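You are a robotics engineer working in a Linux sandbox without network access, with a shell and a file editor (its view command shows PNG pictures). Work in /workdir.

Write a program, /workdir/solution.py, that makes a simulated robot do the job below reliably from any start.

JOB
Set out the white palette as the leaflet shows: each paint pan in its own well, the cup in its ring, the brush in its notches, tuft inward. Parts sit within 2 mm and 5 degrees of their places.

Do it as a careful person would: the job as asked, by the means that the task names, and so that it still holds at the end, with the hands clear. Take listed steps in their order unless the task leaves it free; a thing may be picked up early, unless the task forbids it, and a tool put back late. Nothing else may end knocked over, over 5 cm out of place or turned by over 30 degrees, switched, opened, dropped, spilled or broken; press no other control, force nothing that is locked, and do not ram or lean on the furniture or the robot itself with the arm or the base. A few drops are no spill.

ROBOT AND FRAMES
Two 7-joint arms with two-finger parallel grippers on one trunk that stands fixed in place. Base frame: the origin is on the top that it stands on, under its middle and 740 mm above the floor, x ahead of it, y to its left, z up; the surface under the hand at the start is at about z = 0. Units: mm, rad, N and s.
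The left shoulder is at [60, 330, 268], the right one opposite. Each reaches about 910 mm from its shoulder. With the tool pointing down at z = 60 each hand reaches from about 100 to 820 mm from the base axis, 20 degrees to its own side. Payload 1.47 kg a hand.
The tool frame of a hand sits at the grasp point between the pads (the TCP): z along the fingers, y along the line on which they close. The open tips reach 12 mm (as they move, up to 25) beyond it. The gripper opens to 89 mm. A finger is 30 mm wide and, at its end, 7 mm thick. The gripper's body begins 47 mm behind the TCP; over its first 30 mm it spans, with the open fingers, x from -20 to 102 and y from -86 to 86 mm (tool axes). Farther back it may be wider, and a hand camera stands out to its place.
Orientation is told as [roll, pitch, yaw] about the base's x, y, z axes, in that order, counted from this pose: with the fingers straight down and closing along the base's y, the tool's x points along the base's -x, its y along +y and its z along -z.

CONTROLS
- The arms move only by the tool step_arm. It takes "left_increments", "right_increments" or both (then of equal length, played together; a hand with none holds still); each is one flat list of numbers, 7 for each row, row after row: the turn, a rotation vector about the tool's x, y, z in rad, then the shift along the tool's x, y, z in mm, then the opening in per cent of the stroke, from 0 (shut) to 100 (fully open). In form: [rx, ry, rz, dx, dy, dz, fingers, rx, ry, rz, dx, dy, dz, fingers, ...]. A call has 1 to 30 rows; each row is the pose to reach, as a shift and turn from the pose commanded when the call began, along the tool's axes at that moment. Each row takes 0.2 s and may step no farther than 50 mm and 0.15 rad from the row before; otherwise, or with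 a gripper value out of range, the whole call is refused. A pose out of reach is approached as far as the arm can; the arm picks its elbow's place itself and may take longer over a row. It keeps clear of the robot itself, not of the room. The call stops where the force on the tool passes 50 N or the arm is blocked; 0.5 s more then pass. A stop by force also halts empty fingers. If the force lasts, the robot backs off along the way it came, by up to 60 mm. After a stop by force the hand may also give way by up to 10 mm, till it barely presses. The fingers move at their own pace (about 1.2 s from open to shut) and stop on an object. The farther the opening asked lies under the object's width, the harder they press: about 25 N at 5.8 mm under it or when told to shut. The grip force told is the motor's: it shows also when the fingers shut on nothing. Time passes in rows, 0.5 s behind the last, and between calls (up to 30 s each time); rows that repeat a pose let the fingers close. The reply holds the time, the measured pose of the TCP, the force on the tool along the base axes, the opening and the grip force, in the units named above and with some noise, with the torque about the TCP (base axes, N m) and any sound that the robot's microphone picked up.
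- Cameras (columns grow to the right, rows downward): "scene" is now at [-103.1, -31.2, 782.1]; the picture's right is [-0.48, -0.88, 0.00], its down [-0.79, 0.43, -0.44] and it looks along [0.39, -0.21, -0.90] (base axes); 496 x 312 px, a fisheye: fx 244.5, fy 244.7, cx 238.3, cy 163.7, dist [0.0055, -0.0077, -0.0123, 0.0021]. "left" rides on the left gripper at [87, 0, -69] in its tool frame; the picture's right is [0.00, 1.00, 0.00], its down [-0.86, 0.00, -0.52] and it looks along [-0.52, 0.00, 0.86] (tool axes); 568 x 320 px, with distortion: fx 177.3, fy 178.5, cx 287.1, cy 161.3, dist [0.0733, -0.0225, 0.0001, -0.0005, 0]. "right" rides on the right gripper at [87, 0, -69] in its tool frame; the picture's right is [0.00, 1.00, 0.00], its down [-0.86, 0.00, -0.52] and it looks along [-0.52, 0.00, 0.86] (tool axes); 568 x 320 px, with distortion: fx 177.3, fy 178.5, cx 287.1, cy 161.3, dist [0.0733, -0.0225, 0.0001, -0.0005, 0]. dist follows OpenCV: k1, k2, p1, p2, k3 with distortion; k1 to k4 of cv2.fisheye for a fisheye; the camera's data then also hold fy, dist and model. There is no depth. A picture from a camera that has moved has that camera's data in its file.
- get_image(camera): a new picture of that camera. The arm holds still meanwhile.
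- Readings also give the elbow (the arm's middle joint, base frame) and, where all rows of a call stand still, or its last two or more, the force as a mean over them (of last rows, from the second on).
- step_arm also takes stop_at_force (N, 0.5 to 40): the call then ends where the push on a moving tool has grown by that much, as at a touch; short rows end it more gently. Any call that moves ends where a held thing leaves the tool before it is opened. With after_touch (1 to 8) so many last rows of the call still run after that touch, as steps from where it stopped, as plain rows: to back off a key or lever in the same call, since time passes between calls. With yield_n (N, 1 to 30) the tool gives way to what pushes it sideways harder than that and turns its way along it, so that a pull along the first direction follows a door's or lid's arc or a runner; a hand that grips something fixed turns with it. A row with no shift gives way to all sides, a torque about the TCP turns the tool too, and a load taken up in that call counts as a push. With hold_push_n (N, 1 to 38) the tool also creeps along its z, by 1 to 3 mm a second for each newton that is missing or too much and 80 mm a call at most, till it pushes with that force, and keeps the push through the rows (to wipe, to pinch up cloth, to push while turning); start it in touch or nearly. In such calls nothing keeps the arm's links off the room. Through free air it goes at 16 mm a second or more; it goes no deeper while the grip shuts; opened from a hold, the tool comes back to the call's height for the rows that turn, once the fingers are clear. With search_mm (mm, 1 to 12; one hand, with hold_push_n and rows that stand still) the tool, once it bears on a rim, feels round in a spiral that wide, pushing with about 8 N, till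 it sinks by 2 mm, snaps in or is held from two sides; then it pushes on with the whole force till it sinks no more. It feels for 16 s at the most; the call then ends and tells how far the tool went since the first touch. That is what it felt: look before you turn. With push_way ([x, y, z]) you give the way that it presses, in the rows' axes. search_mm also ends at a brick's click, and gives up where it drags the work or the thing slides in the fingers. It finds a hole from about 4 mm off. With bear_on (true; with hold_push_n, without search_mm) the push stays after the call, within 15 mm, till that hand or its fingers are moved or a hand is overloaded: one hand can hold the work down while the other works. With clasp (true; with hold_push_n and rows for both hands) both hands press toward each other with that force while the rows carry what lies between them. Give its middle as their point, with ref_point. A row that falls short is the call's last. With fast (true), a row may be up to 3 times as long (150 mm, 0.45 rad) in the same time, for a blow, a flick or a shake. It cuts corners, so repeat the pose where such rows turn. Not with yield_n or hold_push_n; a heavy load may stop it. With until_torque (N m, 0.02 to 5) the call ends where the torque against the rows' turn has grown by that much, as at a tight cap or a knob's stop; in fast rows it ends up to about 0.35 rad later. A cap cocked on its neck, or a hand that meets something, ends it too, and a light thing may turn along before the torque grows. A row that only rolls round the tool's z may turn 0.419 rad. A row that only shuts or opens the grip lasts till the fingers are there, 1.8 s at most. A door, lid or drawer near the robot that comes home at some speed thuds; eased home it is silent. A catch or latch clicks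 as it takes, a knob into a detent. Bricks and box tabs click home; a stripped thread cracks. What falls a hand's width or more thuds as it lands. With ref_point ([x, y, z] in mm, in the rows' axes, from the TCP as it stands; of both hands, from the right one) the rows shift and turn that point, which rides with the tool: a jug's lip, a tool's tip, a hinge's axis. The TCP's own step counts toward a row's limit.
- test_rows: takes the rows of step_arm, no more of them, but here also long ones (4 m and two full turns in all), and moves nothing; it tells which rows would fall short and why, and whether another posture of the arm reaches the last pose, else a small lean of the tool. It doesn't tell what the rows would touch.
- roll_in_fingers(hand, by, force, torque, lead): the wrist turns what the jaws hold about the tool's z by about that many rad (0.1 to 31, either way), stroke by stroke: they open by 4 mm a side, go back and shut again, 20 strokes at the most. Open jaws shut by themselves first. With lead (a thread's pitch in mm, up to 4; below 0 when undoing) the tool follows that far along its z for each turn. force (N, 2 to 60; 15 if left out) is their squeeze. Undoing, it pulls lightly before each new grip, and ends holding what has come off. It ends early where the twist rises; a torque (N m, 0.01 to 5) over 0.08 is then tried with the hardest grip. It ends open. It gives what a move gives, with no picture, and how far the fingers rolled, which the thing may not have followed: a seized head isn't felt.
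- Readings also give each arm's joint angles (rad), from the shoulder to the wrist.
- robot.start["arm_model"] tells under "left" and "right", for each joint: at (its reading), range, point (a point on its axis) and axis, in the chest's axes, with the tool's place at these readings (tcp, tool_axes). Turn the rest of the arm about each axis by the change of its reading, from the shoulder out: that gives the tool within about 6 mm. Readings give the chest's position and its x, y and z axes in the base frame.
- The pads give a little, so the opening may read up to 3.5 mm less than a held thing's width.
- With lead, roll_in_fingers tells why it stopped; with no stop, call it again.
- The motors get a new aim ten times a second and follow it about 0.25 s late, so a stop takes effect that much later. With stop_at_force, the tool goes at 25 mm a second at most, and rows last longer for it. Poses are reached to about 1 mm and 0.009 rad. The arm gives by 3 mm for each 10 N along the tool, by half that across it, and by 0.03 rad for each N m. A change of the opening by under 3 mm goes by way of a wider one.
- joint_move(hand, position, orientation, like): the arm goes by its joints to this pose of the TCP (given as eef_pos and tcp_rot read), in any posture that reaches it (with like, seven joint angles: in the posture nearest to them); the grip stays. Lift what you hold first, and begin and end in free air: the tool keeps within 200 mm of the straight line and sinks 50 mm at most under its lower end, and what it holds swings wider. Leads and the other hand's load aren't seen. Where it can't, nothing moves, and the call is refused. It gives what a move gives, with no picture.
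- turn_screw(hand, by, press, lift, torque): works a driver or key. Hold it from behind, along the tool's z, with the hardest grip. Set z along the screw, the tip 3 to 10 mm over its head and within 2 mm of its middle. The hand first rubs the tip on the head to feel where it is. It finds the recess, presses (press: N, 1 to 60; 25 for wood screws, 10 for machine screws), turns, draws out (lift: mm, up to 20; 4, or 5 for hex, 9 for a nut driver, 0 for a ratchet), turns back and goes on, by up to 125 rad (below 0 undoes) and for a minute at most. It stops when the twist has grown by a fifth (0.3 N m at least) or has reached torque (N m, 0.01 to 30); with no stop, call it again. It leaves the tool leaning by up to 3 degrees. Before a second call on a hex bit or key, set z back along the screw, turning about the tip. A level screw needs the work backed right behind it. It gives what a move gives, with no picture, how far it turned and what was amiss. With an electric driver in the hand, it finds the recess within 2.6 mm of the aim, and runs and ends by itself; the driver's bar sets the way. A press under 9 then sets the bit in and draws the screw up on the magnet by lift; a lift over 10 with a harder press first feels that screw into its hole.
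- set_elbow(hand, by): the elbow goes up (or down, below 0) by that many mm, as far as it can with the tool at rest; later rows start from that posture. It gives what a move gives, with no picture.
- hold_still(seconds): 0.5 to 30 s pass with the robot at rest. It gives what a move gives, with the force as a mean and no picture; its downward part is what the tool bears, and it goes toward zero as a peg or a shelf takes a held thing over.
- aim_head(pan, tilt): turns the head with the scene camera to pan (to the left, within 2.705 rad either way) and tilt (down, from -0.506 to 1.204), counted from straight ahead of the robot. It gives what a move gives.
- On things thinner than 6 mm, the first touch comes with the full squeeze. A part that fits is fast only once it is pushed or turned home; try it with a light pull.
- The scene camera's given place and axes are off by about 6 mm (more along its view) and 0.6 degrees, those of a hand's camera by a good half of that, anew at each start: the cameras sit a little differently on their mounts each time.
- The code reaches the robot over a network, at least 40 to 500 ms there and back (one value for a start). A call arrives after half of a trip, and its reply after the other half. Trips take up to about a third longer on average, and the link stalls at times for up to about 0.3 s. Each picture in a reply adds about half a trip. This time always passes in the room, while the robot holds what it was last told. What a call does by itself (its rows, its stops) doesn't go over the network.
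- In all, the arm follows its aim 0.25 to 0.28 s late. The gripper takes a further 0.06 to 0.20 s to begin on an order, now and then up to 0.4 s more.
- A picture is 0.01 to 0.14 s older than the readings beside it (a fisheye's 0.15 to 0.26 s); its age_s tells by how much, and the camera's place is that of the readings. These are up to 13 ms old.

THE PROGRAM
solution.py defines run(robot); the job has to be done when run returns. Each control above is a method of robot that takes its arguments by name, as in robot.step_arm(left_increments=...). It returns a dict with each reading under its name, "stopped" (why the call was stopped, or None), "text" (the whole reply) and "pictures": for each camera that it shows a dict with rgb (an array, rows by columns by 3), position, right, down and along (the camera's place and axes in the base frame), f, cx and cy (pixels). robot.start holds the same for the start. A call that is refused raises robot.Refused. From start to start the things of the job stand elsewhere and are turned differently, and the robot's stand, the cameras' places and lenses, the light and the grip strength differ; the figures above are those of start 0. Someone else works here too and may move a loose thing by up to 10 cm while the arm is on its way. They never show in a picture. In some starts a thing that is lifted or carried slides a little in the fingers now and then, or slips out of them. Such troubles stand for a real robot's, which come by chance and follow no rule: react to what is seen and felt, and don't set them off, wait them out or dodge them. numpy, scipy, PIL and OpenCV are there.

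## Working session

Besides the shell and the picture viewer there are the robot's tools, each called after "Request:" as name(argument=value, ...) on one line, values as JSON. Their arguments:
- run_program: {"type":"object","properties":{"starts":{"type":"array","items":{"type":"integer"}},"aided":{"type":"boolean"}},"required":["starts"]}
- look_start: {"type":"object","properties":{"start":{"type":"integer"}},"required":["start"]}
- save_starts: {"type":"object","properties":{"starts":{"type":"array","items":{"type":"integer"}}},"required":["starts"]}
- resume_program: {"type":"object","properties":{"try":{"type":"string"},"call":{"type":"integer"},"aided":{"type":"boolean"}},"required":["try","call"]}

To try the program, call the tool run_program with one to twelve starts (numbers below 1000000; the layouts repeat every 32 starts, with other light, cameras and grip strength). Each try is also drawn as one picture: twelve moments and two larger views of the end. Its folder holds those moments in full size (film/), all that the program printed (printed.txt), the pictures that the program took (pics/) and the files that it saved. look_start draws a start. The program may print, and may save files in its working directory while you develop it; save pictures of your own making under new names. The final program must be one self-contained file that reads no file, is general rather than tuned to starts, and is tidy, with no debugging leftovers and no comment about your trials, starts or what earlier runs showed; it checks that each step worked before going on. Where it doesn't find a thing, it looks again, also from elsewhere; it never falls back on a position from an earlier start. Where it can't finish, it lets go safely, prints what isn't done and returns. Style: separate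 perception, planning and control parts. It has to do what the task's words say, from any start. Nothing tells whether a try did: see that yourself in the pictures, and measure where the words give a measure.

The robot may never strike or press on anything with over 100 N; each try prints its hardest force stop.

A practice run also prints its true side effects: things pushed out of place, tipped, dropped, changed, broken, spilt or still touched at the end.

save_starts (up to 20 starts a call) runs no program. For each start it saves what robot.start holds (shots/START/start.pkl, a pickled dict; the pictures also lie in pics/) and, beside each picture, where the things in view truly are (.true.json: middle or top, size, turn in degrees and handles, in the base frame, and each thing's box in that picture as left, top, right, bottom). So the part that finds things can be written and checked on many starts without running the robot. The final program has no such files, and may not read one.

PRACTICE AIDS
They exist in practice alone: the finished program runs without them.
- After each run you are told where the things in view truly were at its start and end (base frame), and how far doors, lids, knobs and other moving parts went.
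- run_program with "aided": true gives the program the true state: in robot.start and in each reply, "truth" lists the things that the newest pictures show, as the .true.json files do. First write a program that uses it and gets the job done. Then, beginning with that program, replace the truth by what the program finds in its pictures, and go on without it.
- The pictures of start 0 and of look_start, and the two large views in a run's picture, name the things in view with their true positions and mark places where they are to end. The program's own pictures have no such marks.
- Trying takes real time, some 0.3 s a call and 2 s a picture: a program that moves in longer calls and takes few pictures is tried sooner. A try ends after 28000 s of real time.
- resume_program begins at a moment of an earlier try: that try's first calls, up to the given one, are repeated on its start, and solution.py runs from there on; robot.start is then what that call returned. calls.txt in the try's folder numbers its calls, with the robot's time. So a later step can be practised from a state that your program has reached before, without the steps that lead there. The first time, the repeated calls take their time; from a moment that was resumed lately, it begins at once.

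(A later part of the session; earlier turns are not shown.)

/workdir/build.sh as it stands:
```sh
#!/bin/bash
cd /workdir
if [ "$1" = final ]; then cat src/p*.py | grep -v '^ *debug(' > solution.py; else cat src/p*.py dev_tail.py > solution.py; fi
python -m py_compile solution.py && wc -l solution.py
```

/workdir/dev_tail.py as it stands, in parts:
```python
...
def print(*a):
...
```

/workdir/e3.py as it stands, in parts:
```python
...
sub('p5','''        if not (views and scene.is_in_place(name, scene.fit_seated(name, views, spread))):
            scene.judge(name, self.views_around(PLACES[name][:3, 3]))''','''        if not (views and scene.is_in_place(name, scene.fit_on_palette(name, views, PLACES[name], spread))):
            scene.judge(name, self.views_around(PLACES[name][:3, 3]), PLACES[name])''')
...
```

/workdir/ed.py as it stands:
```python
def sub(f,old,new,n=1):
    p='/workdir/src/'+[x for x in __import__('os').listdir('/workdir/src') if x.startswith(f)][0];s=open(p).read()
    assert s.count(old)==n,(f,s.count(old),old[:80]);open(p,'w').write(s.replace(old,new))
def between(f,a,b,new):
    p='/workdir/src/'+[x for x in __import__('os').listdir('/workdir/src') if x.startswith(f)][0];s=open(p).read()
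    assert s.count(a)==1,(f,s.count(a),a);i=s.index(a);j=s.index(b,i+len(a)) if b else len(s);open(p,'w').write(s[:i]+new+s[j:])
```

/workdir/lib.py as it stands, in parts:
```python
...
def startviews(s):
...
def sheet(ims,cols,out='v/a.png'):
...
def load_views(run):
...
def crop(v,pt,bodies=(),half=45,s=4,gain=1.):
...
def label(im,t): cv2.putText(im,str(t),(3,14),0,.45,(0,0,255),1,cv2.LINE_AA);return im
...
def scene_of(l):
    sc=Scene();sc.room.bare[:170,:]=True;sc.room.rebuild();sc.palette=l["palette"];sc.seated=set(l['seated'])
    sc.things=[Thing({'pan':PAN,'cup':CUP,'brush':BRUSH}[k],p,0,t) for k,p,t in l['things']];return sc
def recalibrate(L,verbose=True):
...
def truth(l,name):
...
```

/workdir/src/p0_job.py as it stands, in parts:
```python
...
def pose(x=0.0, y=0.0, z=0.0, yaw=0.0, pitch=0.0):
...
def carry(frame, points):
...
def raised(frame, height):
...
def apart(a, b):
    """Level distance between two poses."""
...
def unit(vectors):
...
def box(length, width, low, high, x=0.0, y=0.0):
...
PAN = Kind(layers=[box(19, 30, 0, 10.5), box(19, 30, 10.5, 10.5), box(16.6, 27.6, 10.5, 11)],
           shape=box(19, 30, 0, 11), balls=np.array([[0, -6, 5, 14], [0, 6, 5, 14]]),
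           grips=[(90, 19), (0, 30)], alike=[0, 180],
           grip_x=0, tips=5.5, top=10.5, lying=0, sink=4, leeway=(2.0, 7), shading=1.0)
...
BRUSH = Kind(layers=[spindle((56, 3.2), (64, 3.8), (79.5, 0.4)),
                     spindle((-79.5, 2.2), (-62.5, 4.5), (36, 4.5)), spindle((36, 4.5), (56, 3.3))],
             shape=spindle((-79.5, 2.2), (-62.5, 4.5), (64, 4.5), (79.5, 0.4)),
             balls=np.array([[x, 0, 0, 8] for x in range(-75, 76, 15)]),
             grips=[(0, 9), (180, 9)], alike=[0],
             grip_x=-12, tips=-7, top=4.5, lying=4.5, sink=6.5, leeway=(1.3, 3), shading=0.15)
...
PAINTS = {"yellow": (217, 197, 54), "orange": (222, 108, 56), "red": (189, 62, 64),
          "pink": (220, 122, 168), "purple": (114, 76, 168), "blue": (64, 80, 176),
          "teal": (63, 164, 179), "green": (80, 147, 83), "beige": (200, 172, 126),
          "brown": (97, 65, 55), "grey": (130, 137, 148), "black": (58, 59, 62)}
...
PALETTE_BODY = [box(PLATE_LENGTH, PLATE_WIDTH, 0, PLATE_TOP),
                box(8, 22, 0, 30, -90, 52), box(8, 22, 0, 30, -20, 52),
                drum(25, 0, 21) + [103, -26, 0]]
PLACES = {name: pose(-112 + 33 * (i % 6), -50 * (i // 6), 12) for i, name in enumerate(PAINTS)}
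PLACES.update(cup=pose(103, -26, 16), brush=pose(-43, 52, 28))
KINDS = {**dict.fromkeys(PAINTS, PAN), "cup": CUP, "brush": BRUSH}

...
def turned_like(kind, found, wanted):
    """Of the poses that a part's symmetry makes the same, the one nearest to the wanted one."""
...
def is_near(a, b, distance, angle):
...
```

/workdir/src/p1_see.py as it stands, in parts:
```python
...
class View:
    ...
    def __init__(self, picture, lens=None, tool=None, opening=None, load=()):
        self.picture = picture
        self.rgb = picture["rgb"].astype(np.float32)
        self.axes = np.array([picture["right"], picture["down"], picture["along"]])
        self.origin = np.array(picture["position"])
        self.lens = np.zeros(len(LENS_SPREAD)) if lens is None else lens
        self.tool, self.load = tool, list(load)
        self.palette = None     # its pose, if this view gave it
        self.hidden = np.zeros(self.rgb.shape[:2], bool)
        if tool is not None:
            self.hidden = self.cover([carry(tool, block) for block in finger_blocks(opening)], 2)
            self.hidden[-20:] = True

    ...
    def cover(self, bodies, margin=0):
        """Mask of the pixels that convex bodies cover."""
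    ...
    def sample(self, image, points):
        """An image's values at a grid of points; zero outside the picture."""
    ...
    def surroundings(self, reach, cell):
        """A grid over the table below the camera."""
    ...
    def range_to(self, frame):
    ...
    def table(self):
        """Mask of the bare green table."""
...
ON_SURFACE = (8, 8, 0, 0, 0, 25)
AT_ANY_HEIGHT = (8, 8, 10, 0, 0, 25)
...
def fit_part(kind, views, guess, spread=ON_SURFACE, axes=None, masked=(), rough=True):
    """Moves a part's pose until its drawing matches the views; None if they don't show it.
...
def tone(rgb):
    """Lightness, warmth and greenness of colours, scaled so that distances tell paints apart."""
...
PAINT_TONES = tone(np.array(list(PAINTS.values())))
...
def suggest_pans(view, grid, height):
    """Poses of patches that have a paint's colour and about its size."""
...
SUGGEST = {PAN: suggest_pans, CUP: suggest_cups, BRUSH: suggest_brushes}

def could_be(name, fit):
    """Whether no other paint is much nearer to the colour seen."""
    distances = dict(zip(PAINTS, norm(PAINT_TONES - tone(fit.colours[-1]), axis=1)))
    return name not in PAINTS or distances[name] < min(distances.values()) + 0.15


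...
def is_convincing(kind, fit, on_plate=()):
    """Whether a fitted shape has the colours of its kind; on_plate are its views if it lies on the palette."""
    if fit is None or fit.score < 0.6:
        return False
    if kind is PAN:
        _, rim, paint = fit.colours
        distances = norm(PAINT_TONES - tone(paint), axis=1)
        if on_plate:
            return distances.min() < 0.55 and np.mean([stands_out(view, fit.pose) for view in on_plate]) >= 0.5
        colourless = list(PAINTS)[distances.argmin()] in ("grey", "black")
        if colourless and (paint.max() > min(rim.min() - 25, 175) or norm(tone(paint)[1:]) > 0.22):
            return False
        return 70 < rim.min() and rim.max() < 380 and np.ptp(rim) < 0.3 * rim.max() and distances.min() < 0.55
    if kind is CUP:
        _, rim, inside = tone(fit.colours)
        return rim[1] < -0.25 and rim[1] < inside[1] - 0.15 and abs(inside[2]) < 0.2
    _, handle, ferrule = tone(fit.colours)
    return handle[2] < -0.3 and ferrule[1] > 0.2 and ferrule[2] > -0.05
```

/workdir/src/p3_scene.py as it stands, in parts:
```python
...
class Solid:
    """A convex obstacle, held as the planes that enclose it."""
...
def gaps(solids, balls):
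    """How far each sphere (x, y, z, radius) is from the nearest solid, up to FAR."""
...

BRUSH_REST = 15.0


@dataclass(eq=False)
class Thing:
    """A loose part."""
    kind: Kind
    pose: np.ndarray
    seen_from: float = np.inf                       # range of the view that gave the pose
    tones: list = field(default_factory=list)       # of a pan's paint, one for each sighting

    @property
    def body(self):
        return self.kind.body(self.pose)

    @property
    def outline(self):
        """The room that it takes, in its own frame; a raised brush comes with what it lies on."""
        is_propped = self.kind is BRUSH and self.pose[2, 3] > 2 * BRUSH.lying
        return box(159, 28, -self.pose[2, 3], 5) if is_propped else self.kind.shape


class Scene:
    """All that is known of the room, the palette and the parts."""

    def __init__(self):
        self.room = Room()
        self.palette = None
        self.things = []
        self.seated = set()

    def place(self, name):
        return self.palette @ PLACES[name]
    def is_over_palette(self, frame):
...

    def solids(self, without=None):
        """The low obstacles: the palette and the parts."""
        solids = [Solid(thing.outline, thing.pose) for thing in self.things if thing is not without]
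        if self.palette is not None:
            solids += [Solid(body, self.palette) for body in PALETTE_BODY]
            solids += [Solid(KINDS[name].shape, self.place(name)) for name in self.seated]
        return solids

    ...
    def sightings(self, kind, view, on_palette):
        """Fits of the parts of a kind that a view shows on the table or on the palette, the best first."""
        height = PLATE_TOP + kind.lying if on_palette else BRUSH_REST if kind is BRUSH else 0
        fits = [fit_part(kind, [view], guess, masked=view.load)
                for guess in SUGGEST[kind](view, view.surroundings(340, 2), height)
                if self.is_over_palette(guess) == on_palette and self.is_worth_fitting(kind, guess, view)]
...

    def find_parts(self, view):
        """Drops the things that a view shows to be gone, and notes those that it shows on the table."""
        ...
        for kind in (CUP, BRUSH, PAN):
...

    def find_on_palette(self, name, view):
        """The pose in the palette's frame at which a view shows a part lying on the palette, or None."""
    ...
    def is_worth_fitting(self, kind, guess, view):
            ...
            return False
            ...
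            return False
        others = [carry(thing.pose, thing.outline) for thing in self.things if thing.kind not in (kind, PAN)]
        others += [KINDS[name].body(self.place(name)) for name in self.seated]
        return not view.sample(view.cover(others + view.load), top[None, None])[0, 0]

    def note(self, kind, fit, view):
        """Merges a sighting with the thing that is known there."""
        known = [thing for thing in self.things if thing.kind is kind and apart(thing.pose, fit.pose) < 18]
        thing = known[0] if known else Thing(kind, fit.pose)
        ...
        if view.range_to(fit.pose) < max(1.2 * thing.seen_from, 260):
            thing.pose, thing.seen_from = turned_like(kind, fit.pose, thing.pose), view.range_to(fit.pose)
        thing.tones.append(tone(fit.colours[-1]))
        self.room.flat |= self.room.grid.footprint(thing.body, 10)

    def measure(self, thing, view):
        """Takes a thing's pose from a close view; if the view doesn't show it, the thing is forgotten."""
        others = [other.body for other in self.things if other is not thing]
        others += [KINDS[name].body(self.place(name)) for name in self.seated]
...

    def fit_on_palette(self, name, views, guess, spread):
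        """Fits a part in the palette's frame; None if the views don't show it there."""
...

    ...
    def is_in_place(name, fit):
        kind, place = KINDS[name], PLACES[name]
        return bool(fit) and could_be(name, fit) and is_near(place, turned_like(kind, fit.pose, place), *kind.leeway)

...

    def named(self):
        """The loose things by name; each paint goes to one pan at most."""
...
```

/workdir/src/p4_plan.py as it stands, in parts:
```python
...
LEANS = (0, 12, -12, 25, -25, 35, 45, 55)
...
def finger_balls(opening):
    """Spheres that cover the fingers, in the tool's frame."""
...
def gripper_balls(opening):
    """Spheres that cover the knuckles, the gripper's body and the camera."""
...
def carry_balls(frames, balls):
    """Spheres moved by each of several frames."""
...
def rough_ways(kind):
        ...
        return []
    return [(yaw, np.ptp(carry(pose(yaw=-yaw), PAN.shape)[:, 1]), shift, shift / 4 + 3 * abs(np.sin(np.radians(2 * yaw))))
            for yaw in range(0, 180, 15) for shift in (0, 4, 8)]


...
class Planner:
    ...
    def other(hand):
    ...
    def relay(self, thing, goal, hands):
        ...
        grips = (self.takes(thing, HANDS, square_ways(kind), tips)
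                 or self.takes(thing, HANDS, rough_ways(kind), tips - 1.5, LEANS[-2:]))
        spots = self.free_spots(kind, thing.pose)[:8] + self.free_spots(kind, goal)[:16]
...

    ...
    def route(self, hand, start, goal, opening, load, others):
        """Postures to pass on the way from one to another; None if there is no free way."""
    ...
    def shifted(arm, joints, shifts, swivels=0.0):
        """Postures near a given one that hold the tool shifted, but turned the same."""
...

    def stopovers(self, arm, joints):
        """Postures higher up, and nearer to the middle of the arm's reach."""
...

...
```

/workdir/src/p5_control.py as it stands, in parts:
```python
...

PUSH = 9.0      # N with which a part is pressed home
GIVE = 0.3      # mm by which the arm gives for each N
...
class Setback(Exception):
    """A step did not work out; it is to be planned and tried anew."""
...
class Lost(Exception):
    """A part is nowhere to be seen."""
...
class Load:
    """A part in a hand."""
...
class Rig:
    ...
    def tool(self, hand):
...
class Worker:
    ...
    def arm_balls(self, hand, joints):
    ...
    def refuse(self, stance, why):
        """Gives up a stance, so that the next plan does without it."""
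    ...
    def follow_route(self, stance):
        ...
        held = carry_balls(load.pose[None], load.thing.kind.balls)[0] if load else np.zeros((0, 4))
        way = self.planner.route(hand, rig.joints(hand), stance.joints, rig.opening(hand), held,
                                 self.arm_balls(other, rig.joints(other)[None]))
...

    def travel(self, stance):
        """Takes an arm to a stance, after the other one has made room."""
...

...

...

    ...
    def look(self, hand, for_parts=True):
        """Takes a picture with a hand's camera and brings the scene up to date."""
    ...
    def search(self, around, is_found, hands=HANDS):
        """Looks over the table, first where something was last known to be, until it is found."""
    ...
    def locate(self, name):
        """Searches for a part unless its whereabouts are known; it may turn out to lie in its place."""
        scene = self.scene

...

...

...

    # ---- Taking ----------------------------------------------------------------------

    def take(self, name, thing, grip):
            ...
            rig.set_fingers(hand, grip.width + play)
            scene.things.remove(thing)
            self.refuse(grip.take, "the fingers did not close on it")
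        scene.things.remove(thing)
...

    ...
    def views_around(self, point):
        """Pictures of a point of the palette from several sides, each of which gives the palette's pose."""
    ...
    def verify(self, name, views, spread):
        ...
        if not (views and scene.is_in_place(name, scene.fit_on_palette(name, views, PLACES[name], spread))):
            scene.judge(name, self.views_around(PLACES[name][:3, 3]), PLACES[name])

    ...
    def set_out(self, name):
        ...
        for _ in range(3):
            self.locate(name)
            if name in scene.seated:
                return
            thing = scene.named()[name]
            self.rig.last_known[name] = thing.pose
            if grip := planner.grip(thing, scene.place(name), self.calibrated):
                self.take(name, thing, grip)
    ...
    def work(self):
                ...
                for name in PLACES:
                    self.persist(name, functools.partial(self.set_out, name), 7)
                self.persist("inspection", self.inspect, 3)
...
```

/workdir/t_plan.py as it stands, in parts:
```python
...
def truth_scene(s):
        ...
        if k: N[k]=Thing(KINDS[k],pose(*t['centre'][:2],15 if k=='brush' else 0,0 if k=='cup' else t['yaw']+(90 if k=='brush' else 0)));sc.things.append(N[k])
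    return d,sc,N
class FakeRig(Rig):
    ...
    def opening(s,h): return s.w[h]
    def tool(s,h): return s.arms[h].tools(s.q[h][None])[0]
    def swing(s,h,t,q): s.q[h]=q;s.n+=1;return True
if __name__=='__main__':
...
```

```bash
cd /workdir; cat > t21.py <<'E'
from lib import *
L=load_views('013_start11');ims=[]
for i in(46,47,48,49,100,108):
    l=L[i];v=l['v'];t=truth(l,'green');print(i,l['call'],t and (t['centre'],t.get('yaw'),t.get('size')),[ (x['centre'],x['size'],x['yaw']) for x in l['truth'] if 'rest' in x['name']])
    ims.append(label(crop(v,[368,225,5],half=70,s=3),i))
    sc=scene_of(l);sc.room.tall[:]=False;sc.room.back=660;sc.room.left=1100
    for g in suggest_pans(v,v.surroundings(340,2),0):
        if apart(g,pose(365,245))<25:
            f=fit_part(PAN,[v],g);print('  ',g[:2,3],sc.is_worth_fitting(PAN,g,v),round(f.score,2),f.colours.round().tolist(),is_convincing(PAN,f))
sheet(ims,3)
L=load_views('013_start1');l=L[25];print(truth(l,'orange')['centre'],truth(L[26],'orange')['centre'],truth(L[26],'orange')['yaw'])
E
python t21.py; grep "^\[c\(7[89]\|8[0-4]\) " runs/013_start1/moves.txt | cut -c1-100,160-260
```

```text
46 234 ([354.0, 247.0, 6.0], -126.0, [19.0, 30.0, 11.0]) [([375.0, 177.0, 9.0], [90.0, 28.0, 17.0], -93.0)]
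   [354.26 247.06] True 0.79 [[50.0, 57.0, 50.0], [153.0, 153.0, 161.0], [64.0, 115.0, 66.0]] True
47 244 ([354.0, 247.0, 6.0], -126.0, [19.0, 30.0, 11.0]) [([375.0, 177.0, 9.0], [90.0, 28.0, 17.0], -93.0)]
   [355.26 246.9 ] True 0.96 [[161.0, 180.0, 165.0], [161.0, 167.0, 167.0], [76.0, 130.0, 78.0]] True
48 255 ([369.0, 244.0, 6.0], -129.0, [19.0, 30.0, 11.0]) [([375.0, 177.0, 9.0], [90.0, 28.0, 17.0], -93.0)]
   [367.72 245.44] False 0.56 [[39.0, 85.0, 43.0], [196.0, 175.0, 178.0], [88.0, 128.0, 82.0]] False
49 263 ([369.0, 244.0, 6.0], -129.0, [19.0, 30.0, 11.0]) [([375.0, 177.0, 9.0], [90.0, 28.0, 17.0], -93.0)]
   [368.95 245.48] False 0.51 [[120.0, 151.0, 138.0], [153.0, 142.0, 125.0], [79.0, 117.0, 72.0]] False
100 514 ([369.0, 244.0, 6.0], -129.0, [19.0, 30.0, 11.0]) [([375.0, 177.0, 9.0], [90.0, 28.0, 17.0], -93.0)]
   [367.98 243.64] True 0.91 [[100.0, 103.0, 102.0], [165.0, 165.0, 171.0], [50.0, 107.0, 49.0]] True
108 558 None []
[259.0, 162.0, 6.0] [177.0, 214.0, 6.0] 177.0
[c80 p26] t175.0 step_arm right [259.8, 161.4, 42.1] w44.0 F[0.7, 0.3, 0.5] q[1.196, 0.466, -0.01, 1
[c81 p26] t176.7 step_arm right [259.7, 162.7, 30.6] w44.0 F[0.3, 0.5, 0.1] q[1.196, 0.494, -0.012, 
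[c82 p26] t178.8 step_arm right [259.7, 162.3, 30.7] w0.0 F[0.1, -0.8, -0.2] q[1.194, 0.49, -0.01, 1
[c83 p26] t180.9 step_arm right [259.6, 162.3, 30.6] w44.0 F[0.3, -0.1, -0.5] q[1.194, 0.49, -0.01, 
[c84 p26] t183.1 step_arm right [259.4, 162.5, 90.3] w44.0 F[-0.4, 0.2, -0.5] q[1.19, 0.372, -0.005,
```

View /workdir/v/a.png

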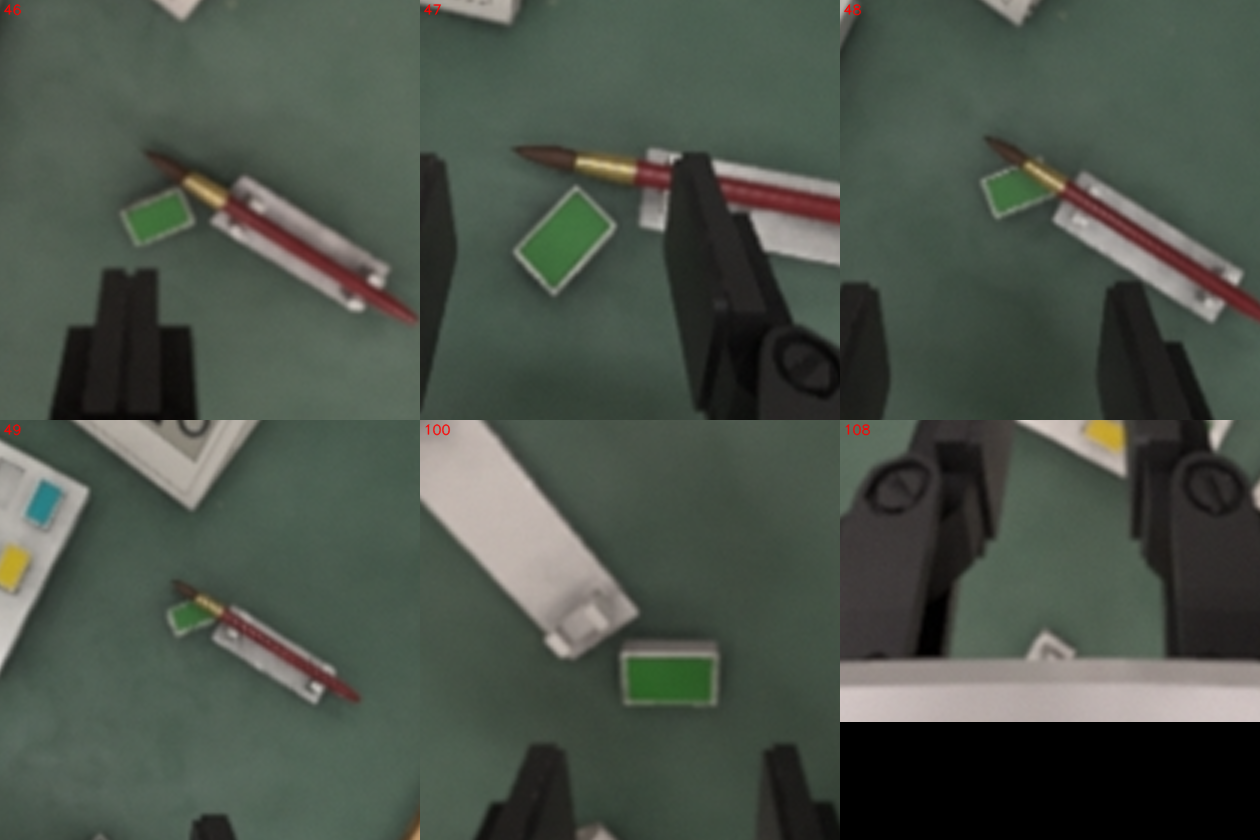

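```bash
cd /workdir; grep -A9 "TAKE pink" runs/013_start1/debug.txt | grep "TAKE" | cut -c1-140; grep "^\[c\(14[4-9]\|15[0-9]\) " runs/013_start1/moves.txt | cut -c1-100; python - <<'E'
from lib import *
L=load_views('013_start1')
for l in L[34:38]:
    v=l['v'];fb=carry_balls(v.tool[None],finger_balls(l['last'][l['cam']+'_gripper_width']))[0];print(l['call'],l['cam'],v.tool[:3,3],(norm(fb[:,:2]-[60,330],axis=1)-fb[:,3]).min())
for s in range(16):
    d,V,th=startviews(s)
    if 'brush rest' in th and 'watercolour brush' in th:
        b,r=th['watercolour brush'],th['brush rest'];print(s,(inv(pose(*b['centre'],b['yaw']+90))@pose(*r['centre']))[:3,3].round(),r['size'],end='; ')
E
```

```text
[c132 p34] TAKE pink [140.5 284.7   0. ] 167 right w 33.89533664561995 lean 55 cost 9.6 3.2 things 13
[c155 p36] TAKE pink [419.6 380.1   0. ] 45 left w 30 lean 0 cost 0.3 0.6 things 13
[c181 p39] TAKE purple [ 288.6 -127.4    0. ] -171 left w 30 lean 0 cost 0.2 0.3 things 12
[c199 p42] TAKE blue [ 122.  -202.1    0. ] 123 left w 19 lean 12 cost 2.0 1.3 things 11
[c144 p35] t302.1 joint_move right [155.8, 276.4, 143.4] w30.9 F[-0.6, -0.5, 0.7] q[1.105, 0.599, 0.
[c147 p35] t307.4 joint_move right [155.8, 276.6, 173.7] w30.9 F[0.4, 0.4, 0.6] q[1.1, 0.55, 0.026, 
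[c149 p35] t311.9 joint_move right [344.6, 250.5, 59.0] w30.9 F[-0.5, -0.8, -0.5] q[1.14, 0.747, 0.0
[c150 p35] t315.2 joint_move right [403.8, 371.0, 85.0] w30.9 F[0.2, 0.1, 0.4] q[1.208, 0.946, -0.02
[c152 p36] t318.7 step_arm right [403.4, 370.3, 38.0] w30.9 F[0.5, -0.3, 0.3] q[1.222, 1.042, -0.054
[c153 p36] t321.1 step_arm right [403.4, 370.5, 30.3] w30.9 F[0.6, 0.0, 0.9] q[1.223, 1.063, -0.058,
[c154 p36] t322.9 step_arm right [403.0, 370.1, 30.4] w40.3 F[0.1, 0.0, 0.3] q[1.225, 1.061, -0.056,
[c155 p36] t325.0 step_arm right [403.5, 369.8, 84.1] w40.3 F[-0.5, 0.4, 0.7] q[1.208, 0.944, -0.024
[c156 p36] t327.0 step_arm left [359.5, 330.0, 369.7] w44.1 F[-0.1, -0.8, 0.0] q[-0.019, -0.59, 0.01
[c157 p36] t331.9 joint_move right [371.3, 413.5, 135.0] w40.3 F[-0.7, -0.5, 0.1] q[1.145, 0.984, 0.
[c158 p36] t333.9 joint_move right [415.7, 260.9, 141.3] w40.3 F[0.5, 0.0, -0.7] q[0.937, 0.553, 0.1
[c159 p36] t336.1 joint_move right [397.8, 93.7, 335.1] w40.3 F[0.4, 0.2, -0.2] q[0.895, -0.028, 0.2
138 right [157.7 275.3  84.7] 88.73919753799784
151 right [403.8 371.   85. ] 316.47215521355815
164 left [419.9 380.1  85.2] 332.4766327381155
173 left [256.1  27.1  97.8] 331.4447010336076
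3 [-14.   1.  -6.] [90.0, 28.0, 17.0]; 9 [-15.   1.  -6.] [90.0, 28.0, 17.0]; 10 [-15.  -0.  -6.] [90.0, 28.0, 17.0]; 12 [-14.   1.  -6.] [90.0, 28.0, 17.0]; 13 [-14.   1.  -6.] [90.0, 28.0, 17.0]; 14 [-15.   1.  -6.] [90.0, 28.0, 17.0]; 15 [-15.   1.  -6.] [90.0, 28.0, 17.0]; 
```

```bash
cd /workdir; cat > e4.py <<'E'
from ed import *
sub('p0','''KINDS = {''','''# The brush starts on a rest, given here in the brush's frame.
REST_HEIGHT = 15.0
REST_BODY = box(92, 29, -REST_HEIGHT, 2.5, x=-14.5)
KINDS = {''')
sub('p3','''BRUSH_REST = 15.0


''','')
between('p3','''
    @property
    def outline(self):''','\n\nclass Scene:','')
sub('p3','BRUSH_REST','REST_HEIGHT',2)
sub('p3','''        self.palette = None
        self.things = []''','''        self.palette = self.rest = None
        self.things = []''')
sub('p3','''        """The low obstacles: the palette and the parts."""
        solids = [Solid(thing.outline, thing.pose) for thing in self.things if thing is not without]
''','''        """The low obstacles: the palette, the parts and the brush's rest."""
        solids = [Solid(thing.kind.shape, thing.pose) for thing in self.things if thing is not without]
        if self.rest is not None and not (without and self.is_on_rest(without)):
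            solids.append(Solid(REST_BODY, self.rest))
''')
sub('p3','''    def solids(self, without=None):''','''    def is_on_rest(self, thing):
        return thing.kind is BRUSH and (self.rest is None or is_near(self.rest, thing.pose, 9, 20))

    def move(self, thing, frame):
        thing.pose = frame
        if self.is_on_rest(thing):
            self.rest = frame

    def bodies(self, kind, frame):
        """The known bodies beside a part of this kind that is seen at a pose."""
        bodies = [thing.body for thing in self.things if thing.kind is not kind or apart(thing.pose, frame) > SAME_THING]
        bodies += [KINDS[name].body(self.place(name)) for name in self.seated]
        return bodies + ([] if kind is BRUSH or self.rest is None else [carry(self.rest, REST_BODY)])

    def solids(self, without=None):''')
sub('p3','''@dataclass(eq=False)
class Thing:''','''SAME_THING = 18.0   # sightings that lie nearer together show one part


@dataclass(eq=False)
class Thing:''')
between('p3','''        fits = [fit_part(kind, [view], guess, masked=view.load)
                for guess''','    def find_parts(self','''        fits = [self.fit_loose(kind, view, guess) for guess in SUGGEST[kind](view, view.surroundings(340, 2), height)
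                if self.is_over_palette(guess) == on_palette and self.is_worth_fitting(kind, guess, view)]
        return sorted((fit for fit in fits if self.is_real(kind, fit, view)), key=lambda fit: -fit.score)

    def fit_loose(self, kind, view, guess, spread=ON_SURFACE):
        return fit_part(kind, [view], guess, spread, masked=self.bodies(kind, guess) + view.load)

    def is_real(self, kind, fit, view):
        """Whether a fit shows a part; dull colours abound, so a pan on the table must have table around it."""
        on_palette = bool(fit) and self.is_over_palette(fit.pose)
        if not is_convincing(kind, fit, [view] * on_palette):
            return False
        if on_palette or kind is not PAN:
            return True
        body, width = kind.body(fit.pose), max(1, round(530 / view.range_to(fit.pose)))
        known = self.bodies(kind, fit.pose) + view.load + [carry(self.palette, PALETTE_BODY[0])]
        ring = view.cover([body], 2 + 2 * width) & ~(view.cover([body], 1 + width) | view.hidden | view.cover(known, 2))
        is_dull = nearest_paint(fit.colours[-1]) in ("beige", "brown", "grey", "black")
        return view.table[ring].sum() >= (0.82 if is_dull else 0.5) * ring.sum()

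''')
sub('p3','''        others = [carry(thing.pose, thing.outline) for thing in self.things if thing.kind not in (kind, PAN)]
        others += [KINDS[name].body(self.place(name)) for name in self.seated]
        return not view.sample(view.cover(others + view.load), top[None, None])[0, 0]''','''        return kind is BRUSH or not view.sample(view.cover(self.bodies(kind, guess) + view.load), top[None, None])[0, 0]''')
sub('p3','apart(thing.pose, fit.pose) < 18]','apart(thing.pose, fit.pose) <= SAME_THING]')
sub('p3','''            thing.pose, thing.seen_from = turned_like(kind, fit.pose, thing.pose), view.range_to(fit.pose)
''','''            self.move(thing, turned_like(kind, fit.pose, thing.pose))
            thing.seen_from = view.range_to(fit.pose)
''')
between('p3','''        others = [other.body for other in self.things if other is not thing]''','    def fit_on_palette','''        fit = self.fit_loose(thing.kind, view, thing.pose)
        if fit and thing.kind is BRUSH and not self.is_over_palette(fit.pose):
            free = self.fit_loose(BRUSH, view, fit.pose, AT_ANY_HEIGHT) or fit
            height = min((BRUSH.lying, REST_HEIGHT), key=lambda height: abs(height - free.pose[2, 3]))
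            fit = self.fit_loose(BRUSH, view, raised(free.pose, height - free.pose[2, 3]))
        if not self.is_real(thing.kind, fit, view):
            self.things.remove(thing)
            return False
        self.move(thing, fit.pose)
        return True

''')
between('p3','''        return bool(fit) and could_be(name, fit) and is_near(''','    def named(self','''        if not (fit and could_be(name, fit)):
            return False
        height = fit.pose[2, 3] - place[2, 3]
        return abs(height) < 3.2 and is_near(raised(place, height), turned_like(kind, fit.pose, place), *kind.leeway)

    def note_on_palette(self, name, fit):
        """Notes a part that lies on the palette as loose, even if it seems to have dropped into its place."""
        kind = KINDS[name]
        frame = turned_like(kind, PLACES[name], fit.pose) if self.is_in_place(name, fit) else fit.pose
        self.things.append(Thing(kind, self.palette @ frame, 0, [tone(fit.colours[-1])]))

    def judge(self, name, views):
        """Measures a seated part in views from several sides; if it is out of place, it counts as loose again."""
        fit = self.fit_on_palette(name, views, PLACES[name], AT_ANY_HEIGHT)
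        if not self.is_in_place(name, fit):
            self.seated.remove(name)
            if fit:
                self.note_on_palette(name, fit)

    def pick_up(self, thing):
        """Forgets a thing that has been taken, and with it the sightings that fit no part."""
        named = self.named().values()
        self.things = [other for other in self.things if other in named and other is not thing]

''')
sub('p1','def could_be(name, fit):','''def nearest_paint(colour):
    return list(PAINTS)[norm(PAINT_TONES - tone(colour), axis=1).argmin()]


def could_be(name, fit):''')
sub('p1','''        colourless = list(PAINTS)[distances.argmin()] in ("grey", "black")
''','''        colourless = nearest_paint(paint) in ("grey", "black")
''')
sub('p1','np.ptp(rim) < 0.3 * rim.max()','np.ptp(rim) < 0.22 * rim.max()')
sub('p1','''        return rim[1] < -0.25 and rim[1] < inside[1] - 0.15 and abs(inside[2]) < 0.2''','''        return fit.colours[1].min() > 40 and rim[1] < min(-0.25, inside[1] - 0.15) and abs(inside[2]) < 0.2''')
between('p5','''        """Searches for a part unless its whereabouts''','    # ---- Taking','''        """The loose thing of this name; it is searched for unless it is known."""
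        scene = self.scene

        def is_found(hand):
            view = self.look(hand)
            guess = None if name in scene.named() else scene.find_on_palette(name, view)
            if guess is not None:
                if fit := scene.fit_on_palette(name, self.views_around(guess[:3, 3]), guess, AT_ANY_HEIGHT):
                    scene.note_on_palette(name, fit)
            return name in scene.named()

        if name not in scene.named() and not self.search(self.rig.last_known.get(name, scene.palette), is_found):
            raise Lost("it was not found")
        self.rig.last_known[name] = scene.named()[name].pose
        return scene.named()[name]

''')
sub('p5','''            self.locate(name)
            if name in scene.seated:
                return
            thing = scene.named()[name]
            self.rig.last_known[name] = thing.pose
''','''            if name in scene.seated:
                return
            thing = self.locate(name)
''')
sub('p5','scene.judge(name, self.views_around(PLACES[name][:3, 3]), PLACES[name])','scene.judge(name, self.views_around(PLACES[name][:3, 3]))')
sub('p5','''        scene.things.remove(thing)
        rig.loads[hand] = Load(''','''        scene.pick_up(thing)
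        rig.loads[hand] = Load(''')
sub('p5','PUSH = 9.0 ','PUSH = 7.0 ')
sub('p5','self.set_out, name), 7)','self.set_out, name), 10)')
sub('p4','''for yaw in range(0, 180, 15) for shift in (0, 4, 8)]''','''for yaw in range(0, 180, 15) for shift in (-4, 0, 4, 8)]''')
sub('p4','shift, shift / 4 + 3 * abs','shift, 1 + shift / 4 + 3 * abs')
sub('p4','tips - 1.5, LEANS[-2:]))','tips - 2, (0, 25, 45, 55)))')
sub('p4','''    def stopovers(self, arm, joints):''','''    def backed_off(self, hand, joints, opening):
        """A posture with the hand farther from an arm's foot if it is close to one, or else the same."""
        arm = self.arms[hand]
        tool = arm.tools(joints[None])
        balls = carry_balls(tool, np.vstack([finger_balls(opening), gripper_balls(opening)]))
        for foot in self.arms.values():
            if gaps([foot.column], balls).min() < 20:
                return next(iter(self.shifted(arm, joints, [40 * unit((tool[0, :3, 3] - foot.base) * [1, 1, 0])])), joints)
        return joints

    def stopovers(self, arm, joints):''')
between('p5','''        way = self.planner.route(hand, rig.joints(hand)''','    def travel(self','''        here = rig.joints(hand)
        start, goal = (self.planner.backed_off(hand, joints, rig.opening(hand)) for joints in (here, stance.joints))
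        way = self.planner.route(hand, start, goal, rig.opening(hand), held, self.arm_balls(other, rig.joints(other)[None]))
        if way is None:
            self.refuse(stance, "no free way was found")
        postures = [start]
        for joints in way:
            pieces = int(np.ceil(max(abs(joints - postures[-1]) / [0.8, 0.8, 0.8, 0.8, 1.5, 1.5, 3.2]) + 1e-6))
            postures += list(np.linspace(postures[-1], joints, pieces + 1)[1:])
        tools = arm.tools(np.array(postures))
        moves = [functools.partial(rig.swing, hand, *pair) for pair in zip(tools[1:], postures[1:])]
        if start is not here:
            moves.insert(0, functools.partial(rig.glide, hand, tools[0]))
        if goal is stance.joints:
            moves[-1] = functools.partial(rig.swing, hand, stance.tool, goal)
        else:
            moves.append(functools.partial(rig.glide, hand, stance.tool))
        try:
            if not all(move() for move in moves):
                raise Setback(f"the arm was stopped: {rig.readings['stopped']}")
        except Setback as setback:
            self.refuse(stance, str(setback))

''')
E
python e4.py; sed -i 's/    def swing(s,h,t,q): s.q\[h\]=q;s.n+=1;return True/&\n    def glide(s,h,t): s.q[h]=s.arms[h].refine(t[None],s.q[h][None])[0][0];s.n+=100;return True/; s/^    return d,sc,N/    sc.rest=N["brush"].pose if "brush" in N else None\n&/' t_plan.py; sed -i 's/^    sc.things=\[Thing({.pan.:PAN.*/&/; s/;return sc$/;sc.rest=next((t.pose for t in sc.things if t.kind is BRUSH),None);return sc/' lib.py
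for s in 1 4 11 15; do echo $s; done | OMP_NUM_THREADS=1 xargs -P 2 -n 1 python t_plan.py | sort -n; python t19.py s1.pkl 013_start11 013_start1 & python t19.py s2.pkl 013_start4 013_start5 011_start2; wait; python t20.py | grep -v "^[a-z]* \["
```

```text
1 | ['l', 'r'] | 14 | 13 | s | 263 | pink RELAY [140. 286.] r w34 l55 c10.9+3.2
4 | ['l', 'r'] | 14 | 17 | s | 269 | yellow RELAY [151. 287.] r w31 l55 c11.2+0.5 | red  [420.  31.] r w30 l0 c5.8+0.4
11 | ['l'] | 14 | 12 | s | 255 | purple  [198. 356.] l w30 l25 c5.5+0.6 | green RELAY [124. 416.] l w19 l45 c13.0+0.4
15 | ['l', 'r'] | 14 | 13 | s | 273 | brown  [157. 301.] r w30 l55 c7.2+1.3 | cup  [502. 285.] l w40 l12 c6.3+0.2
pan 617 1
start11 108 160 496 [377. 215.] 0.92 0.91 [[253, 259, 264], [130, 132, 132]]
cup 57 0Traceback (most recent call last):
  File "/workdir/t20.py", line 6, in <module>
    for n,f in feats.items(): print(n,np.percentile([f(d) for d in T],[0,1,5,25,50,95,99]),'|',np.percentile([f(d) for d in F],[0,25,50,75,90,100]))
                                                                                               ~~~~~~~~~~~~~^^^^^^^^^^^^^^^^^^^^^^^^^^^^^^^^^^^^^^^
    return _quantile_unchecked(
        a, q, axis, out, overwrite_input, method, keepdims, weights)
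    return _ureduce(a,
                    func=_quantile_ureduce_func,
    ...<5 lines>...
                    overwrite_input=overwrite_input,
                    method=method)
    r = func(a, **kwargs)
    result = _quantile(arr,
                       quantiles=q,
    ...<2 lines>...
                       out=out,
                       weights=wgt)
    slices_having_nans = np.isnan(arr[-1, ...])
                                  ~~~^^^^^^^^^
IndexError: index -1 is out of bounds for axis 0 with size 0
```

```bash
cd /workdir; python - <<'E'
from ed import *
sub('p3','''        return thing.kind is BRUSH and (self.rest is None or is_near(self.rest, thing.pose, 9, 20))''','''        is_raised = thing.kind is BRUSH and thing.pose[2, 3] > 10 and not self.is_over_palette(thing.pose)
        return is_raised and (self.rest is None or apart(self.rest, thing.pose) < 50)''')
E
./build.sh
```

```text
1941 solution.py
```

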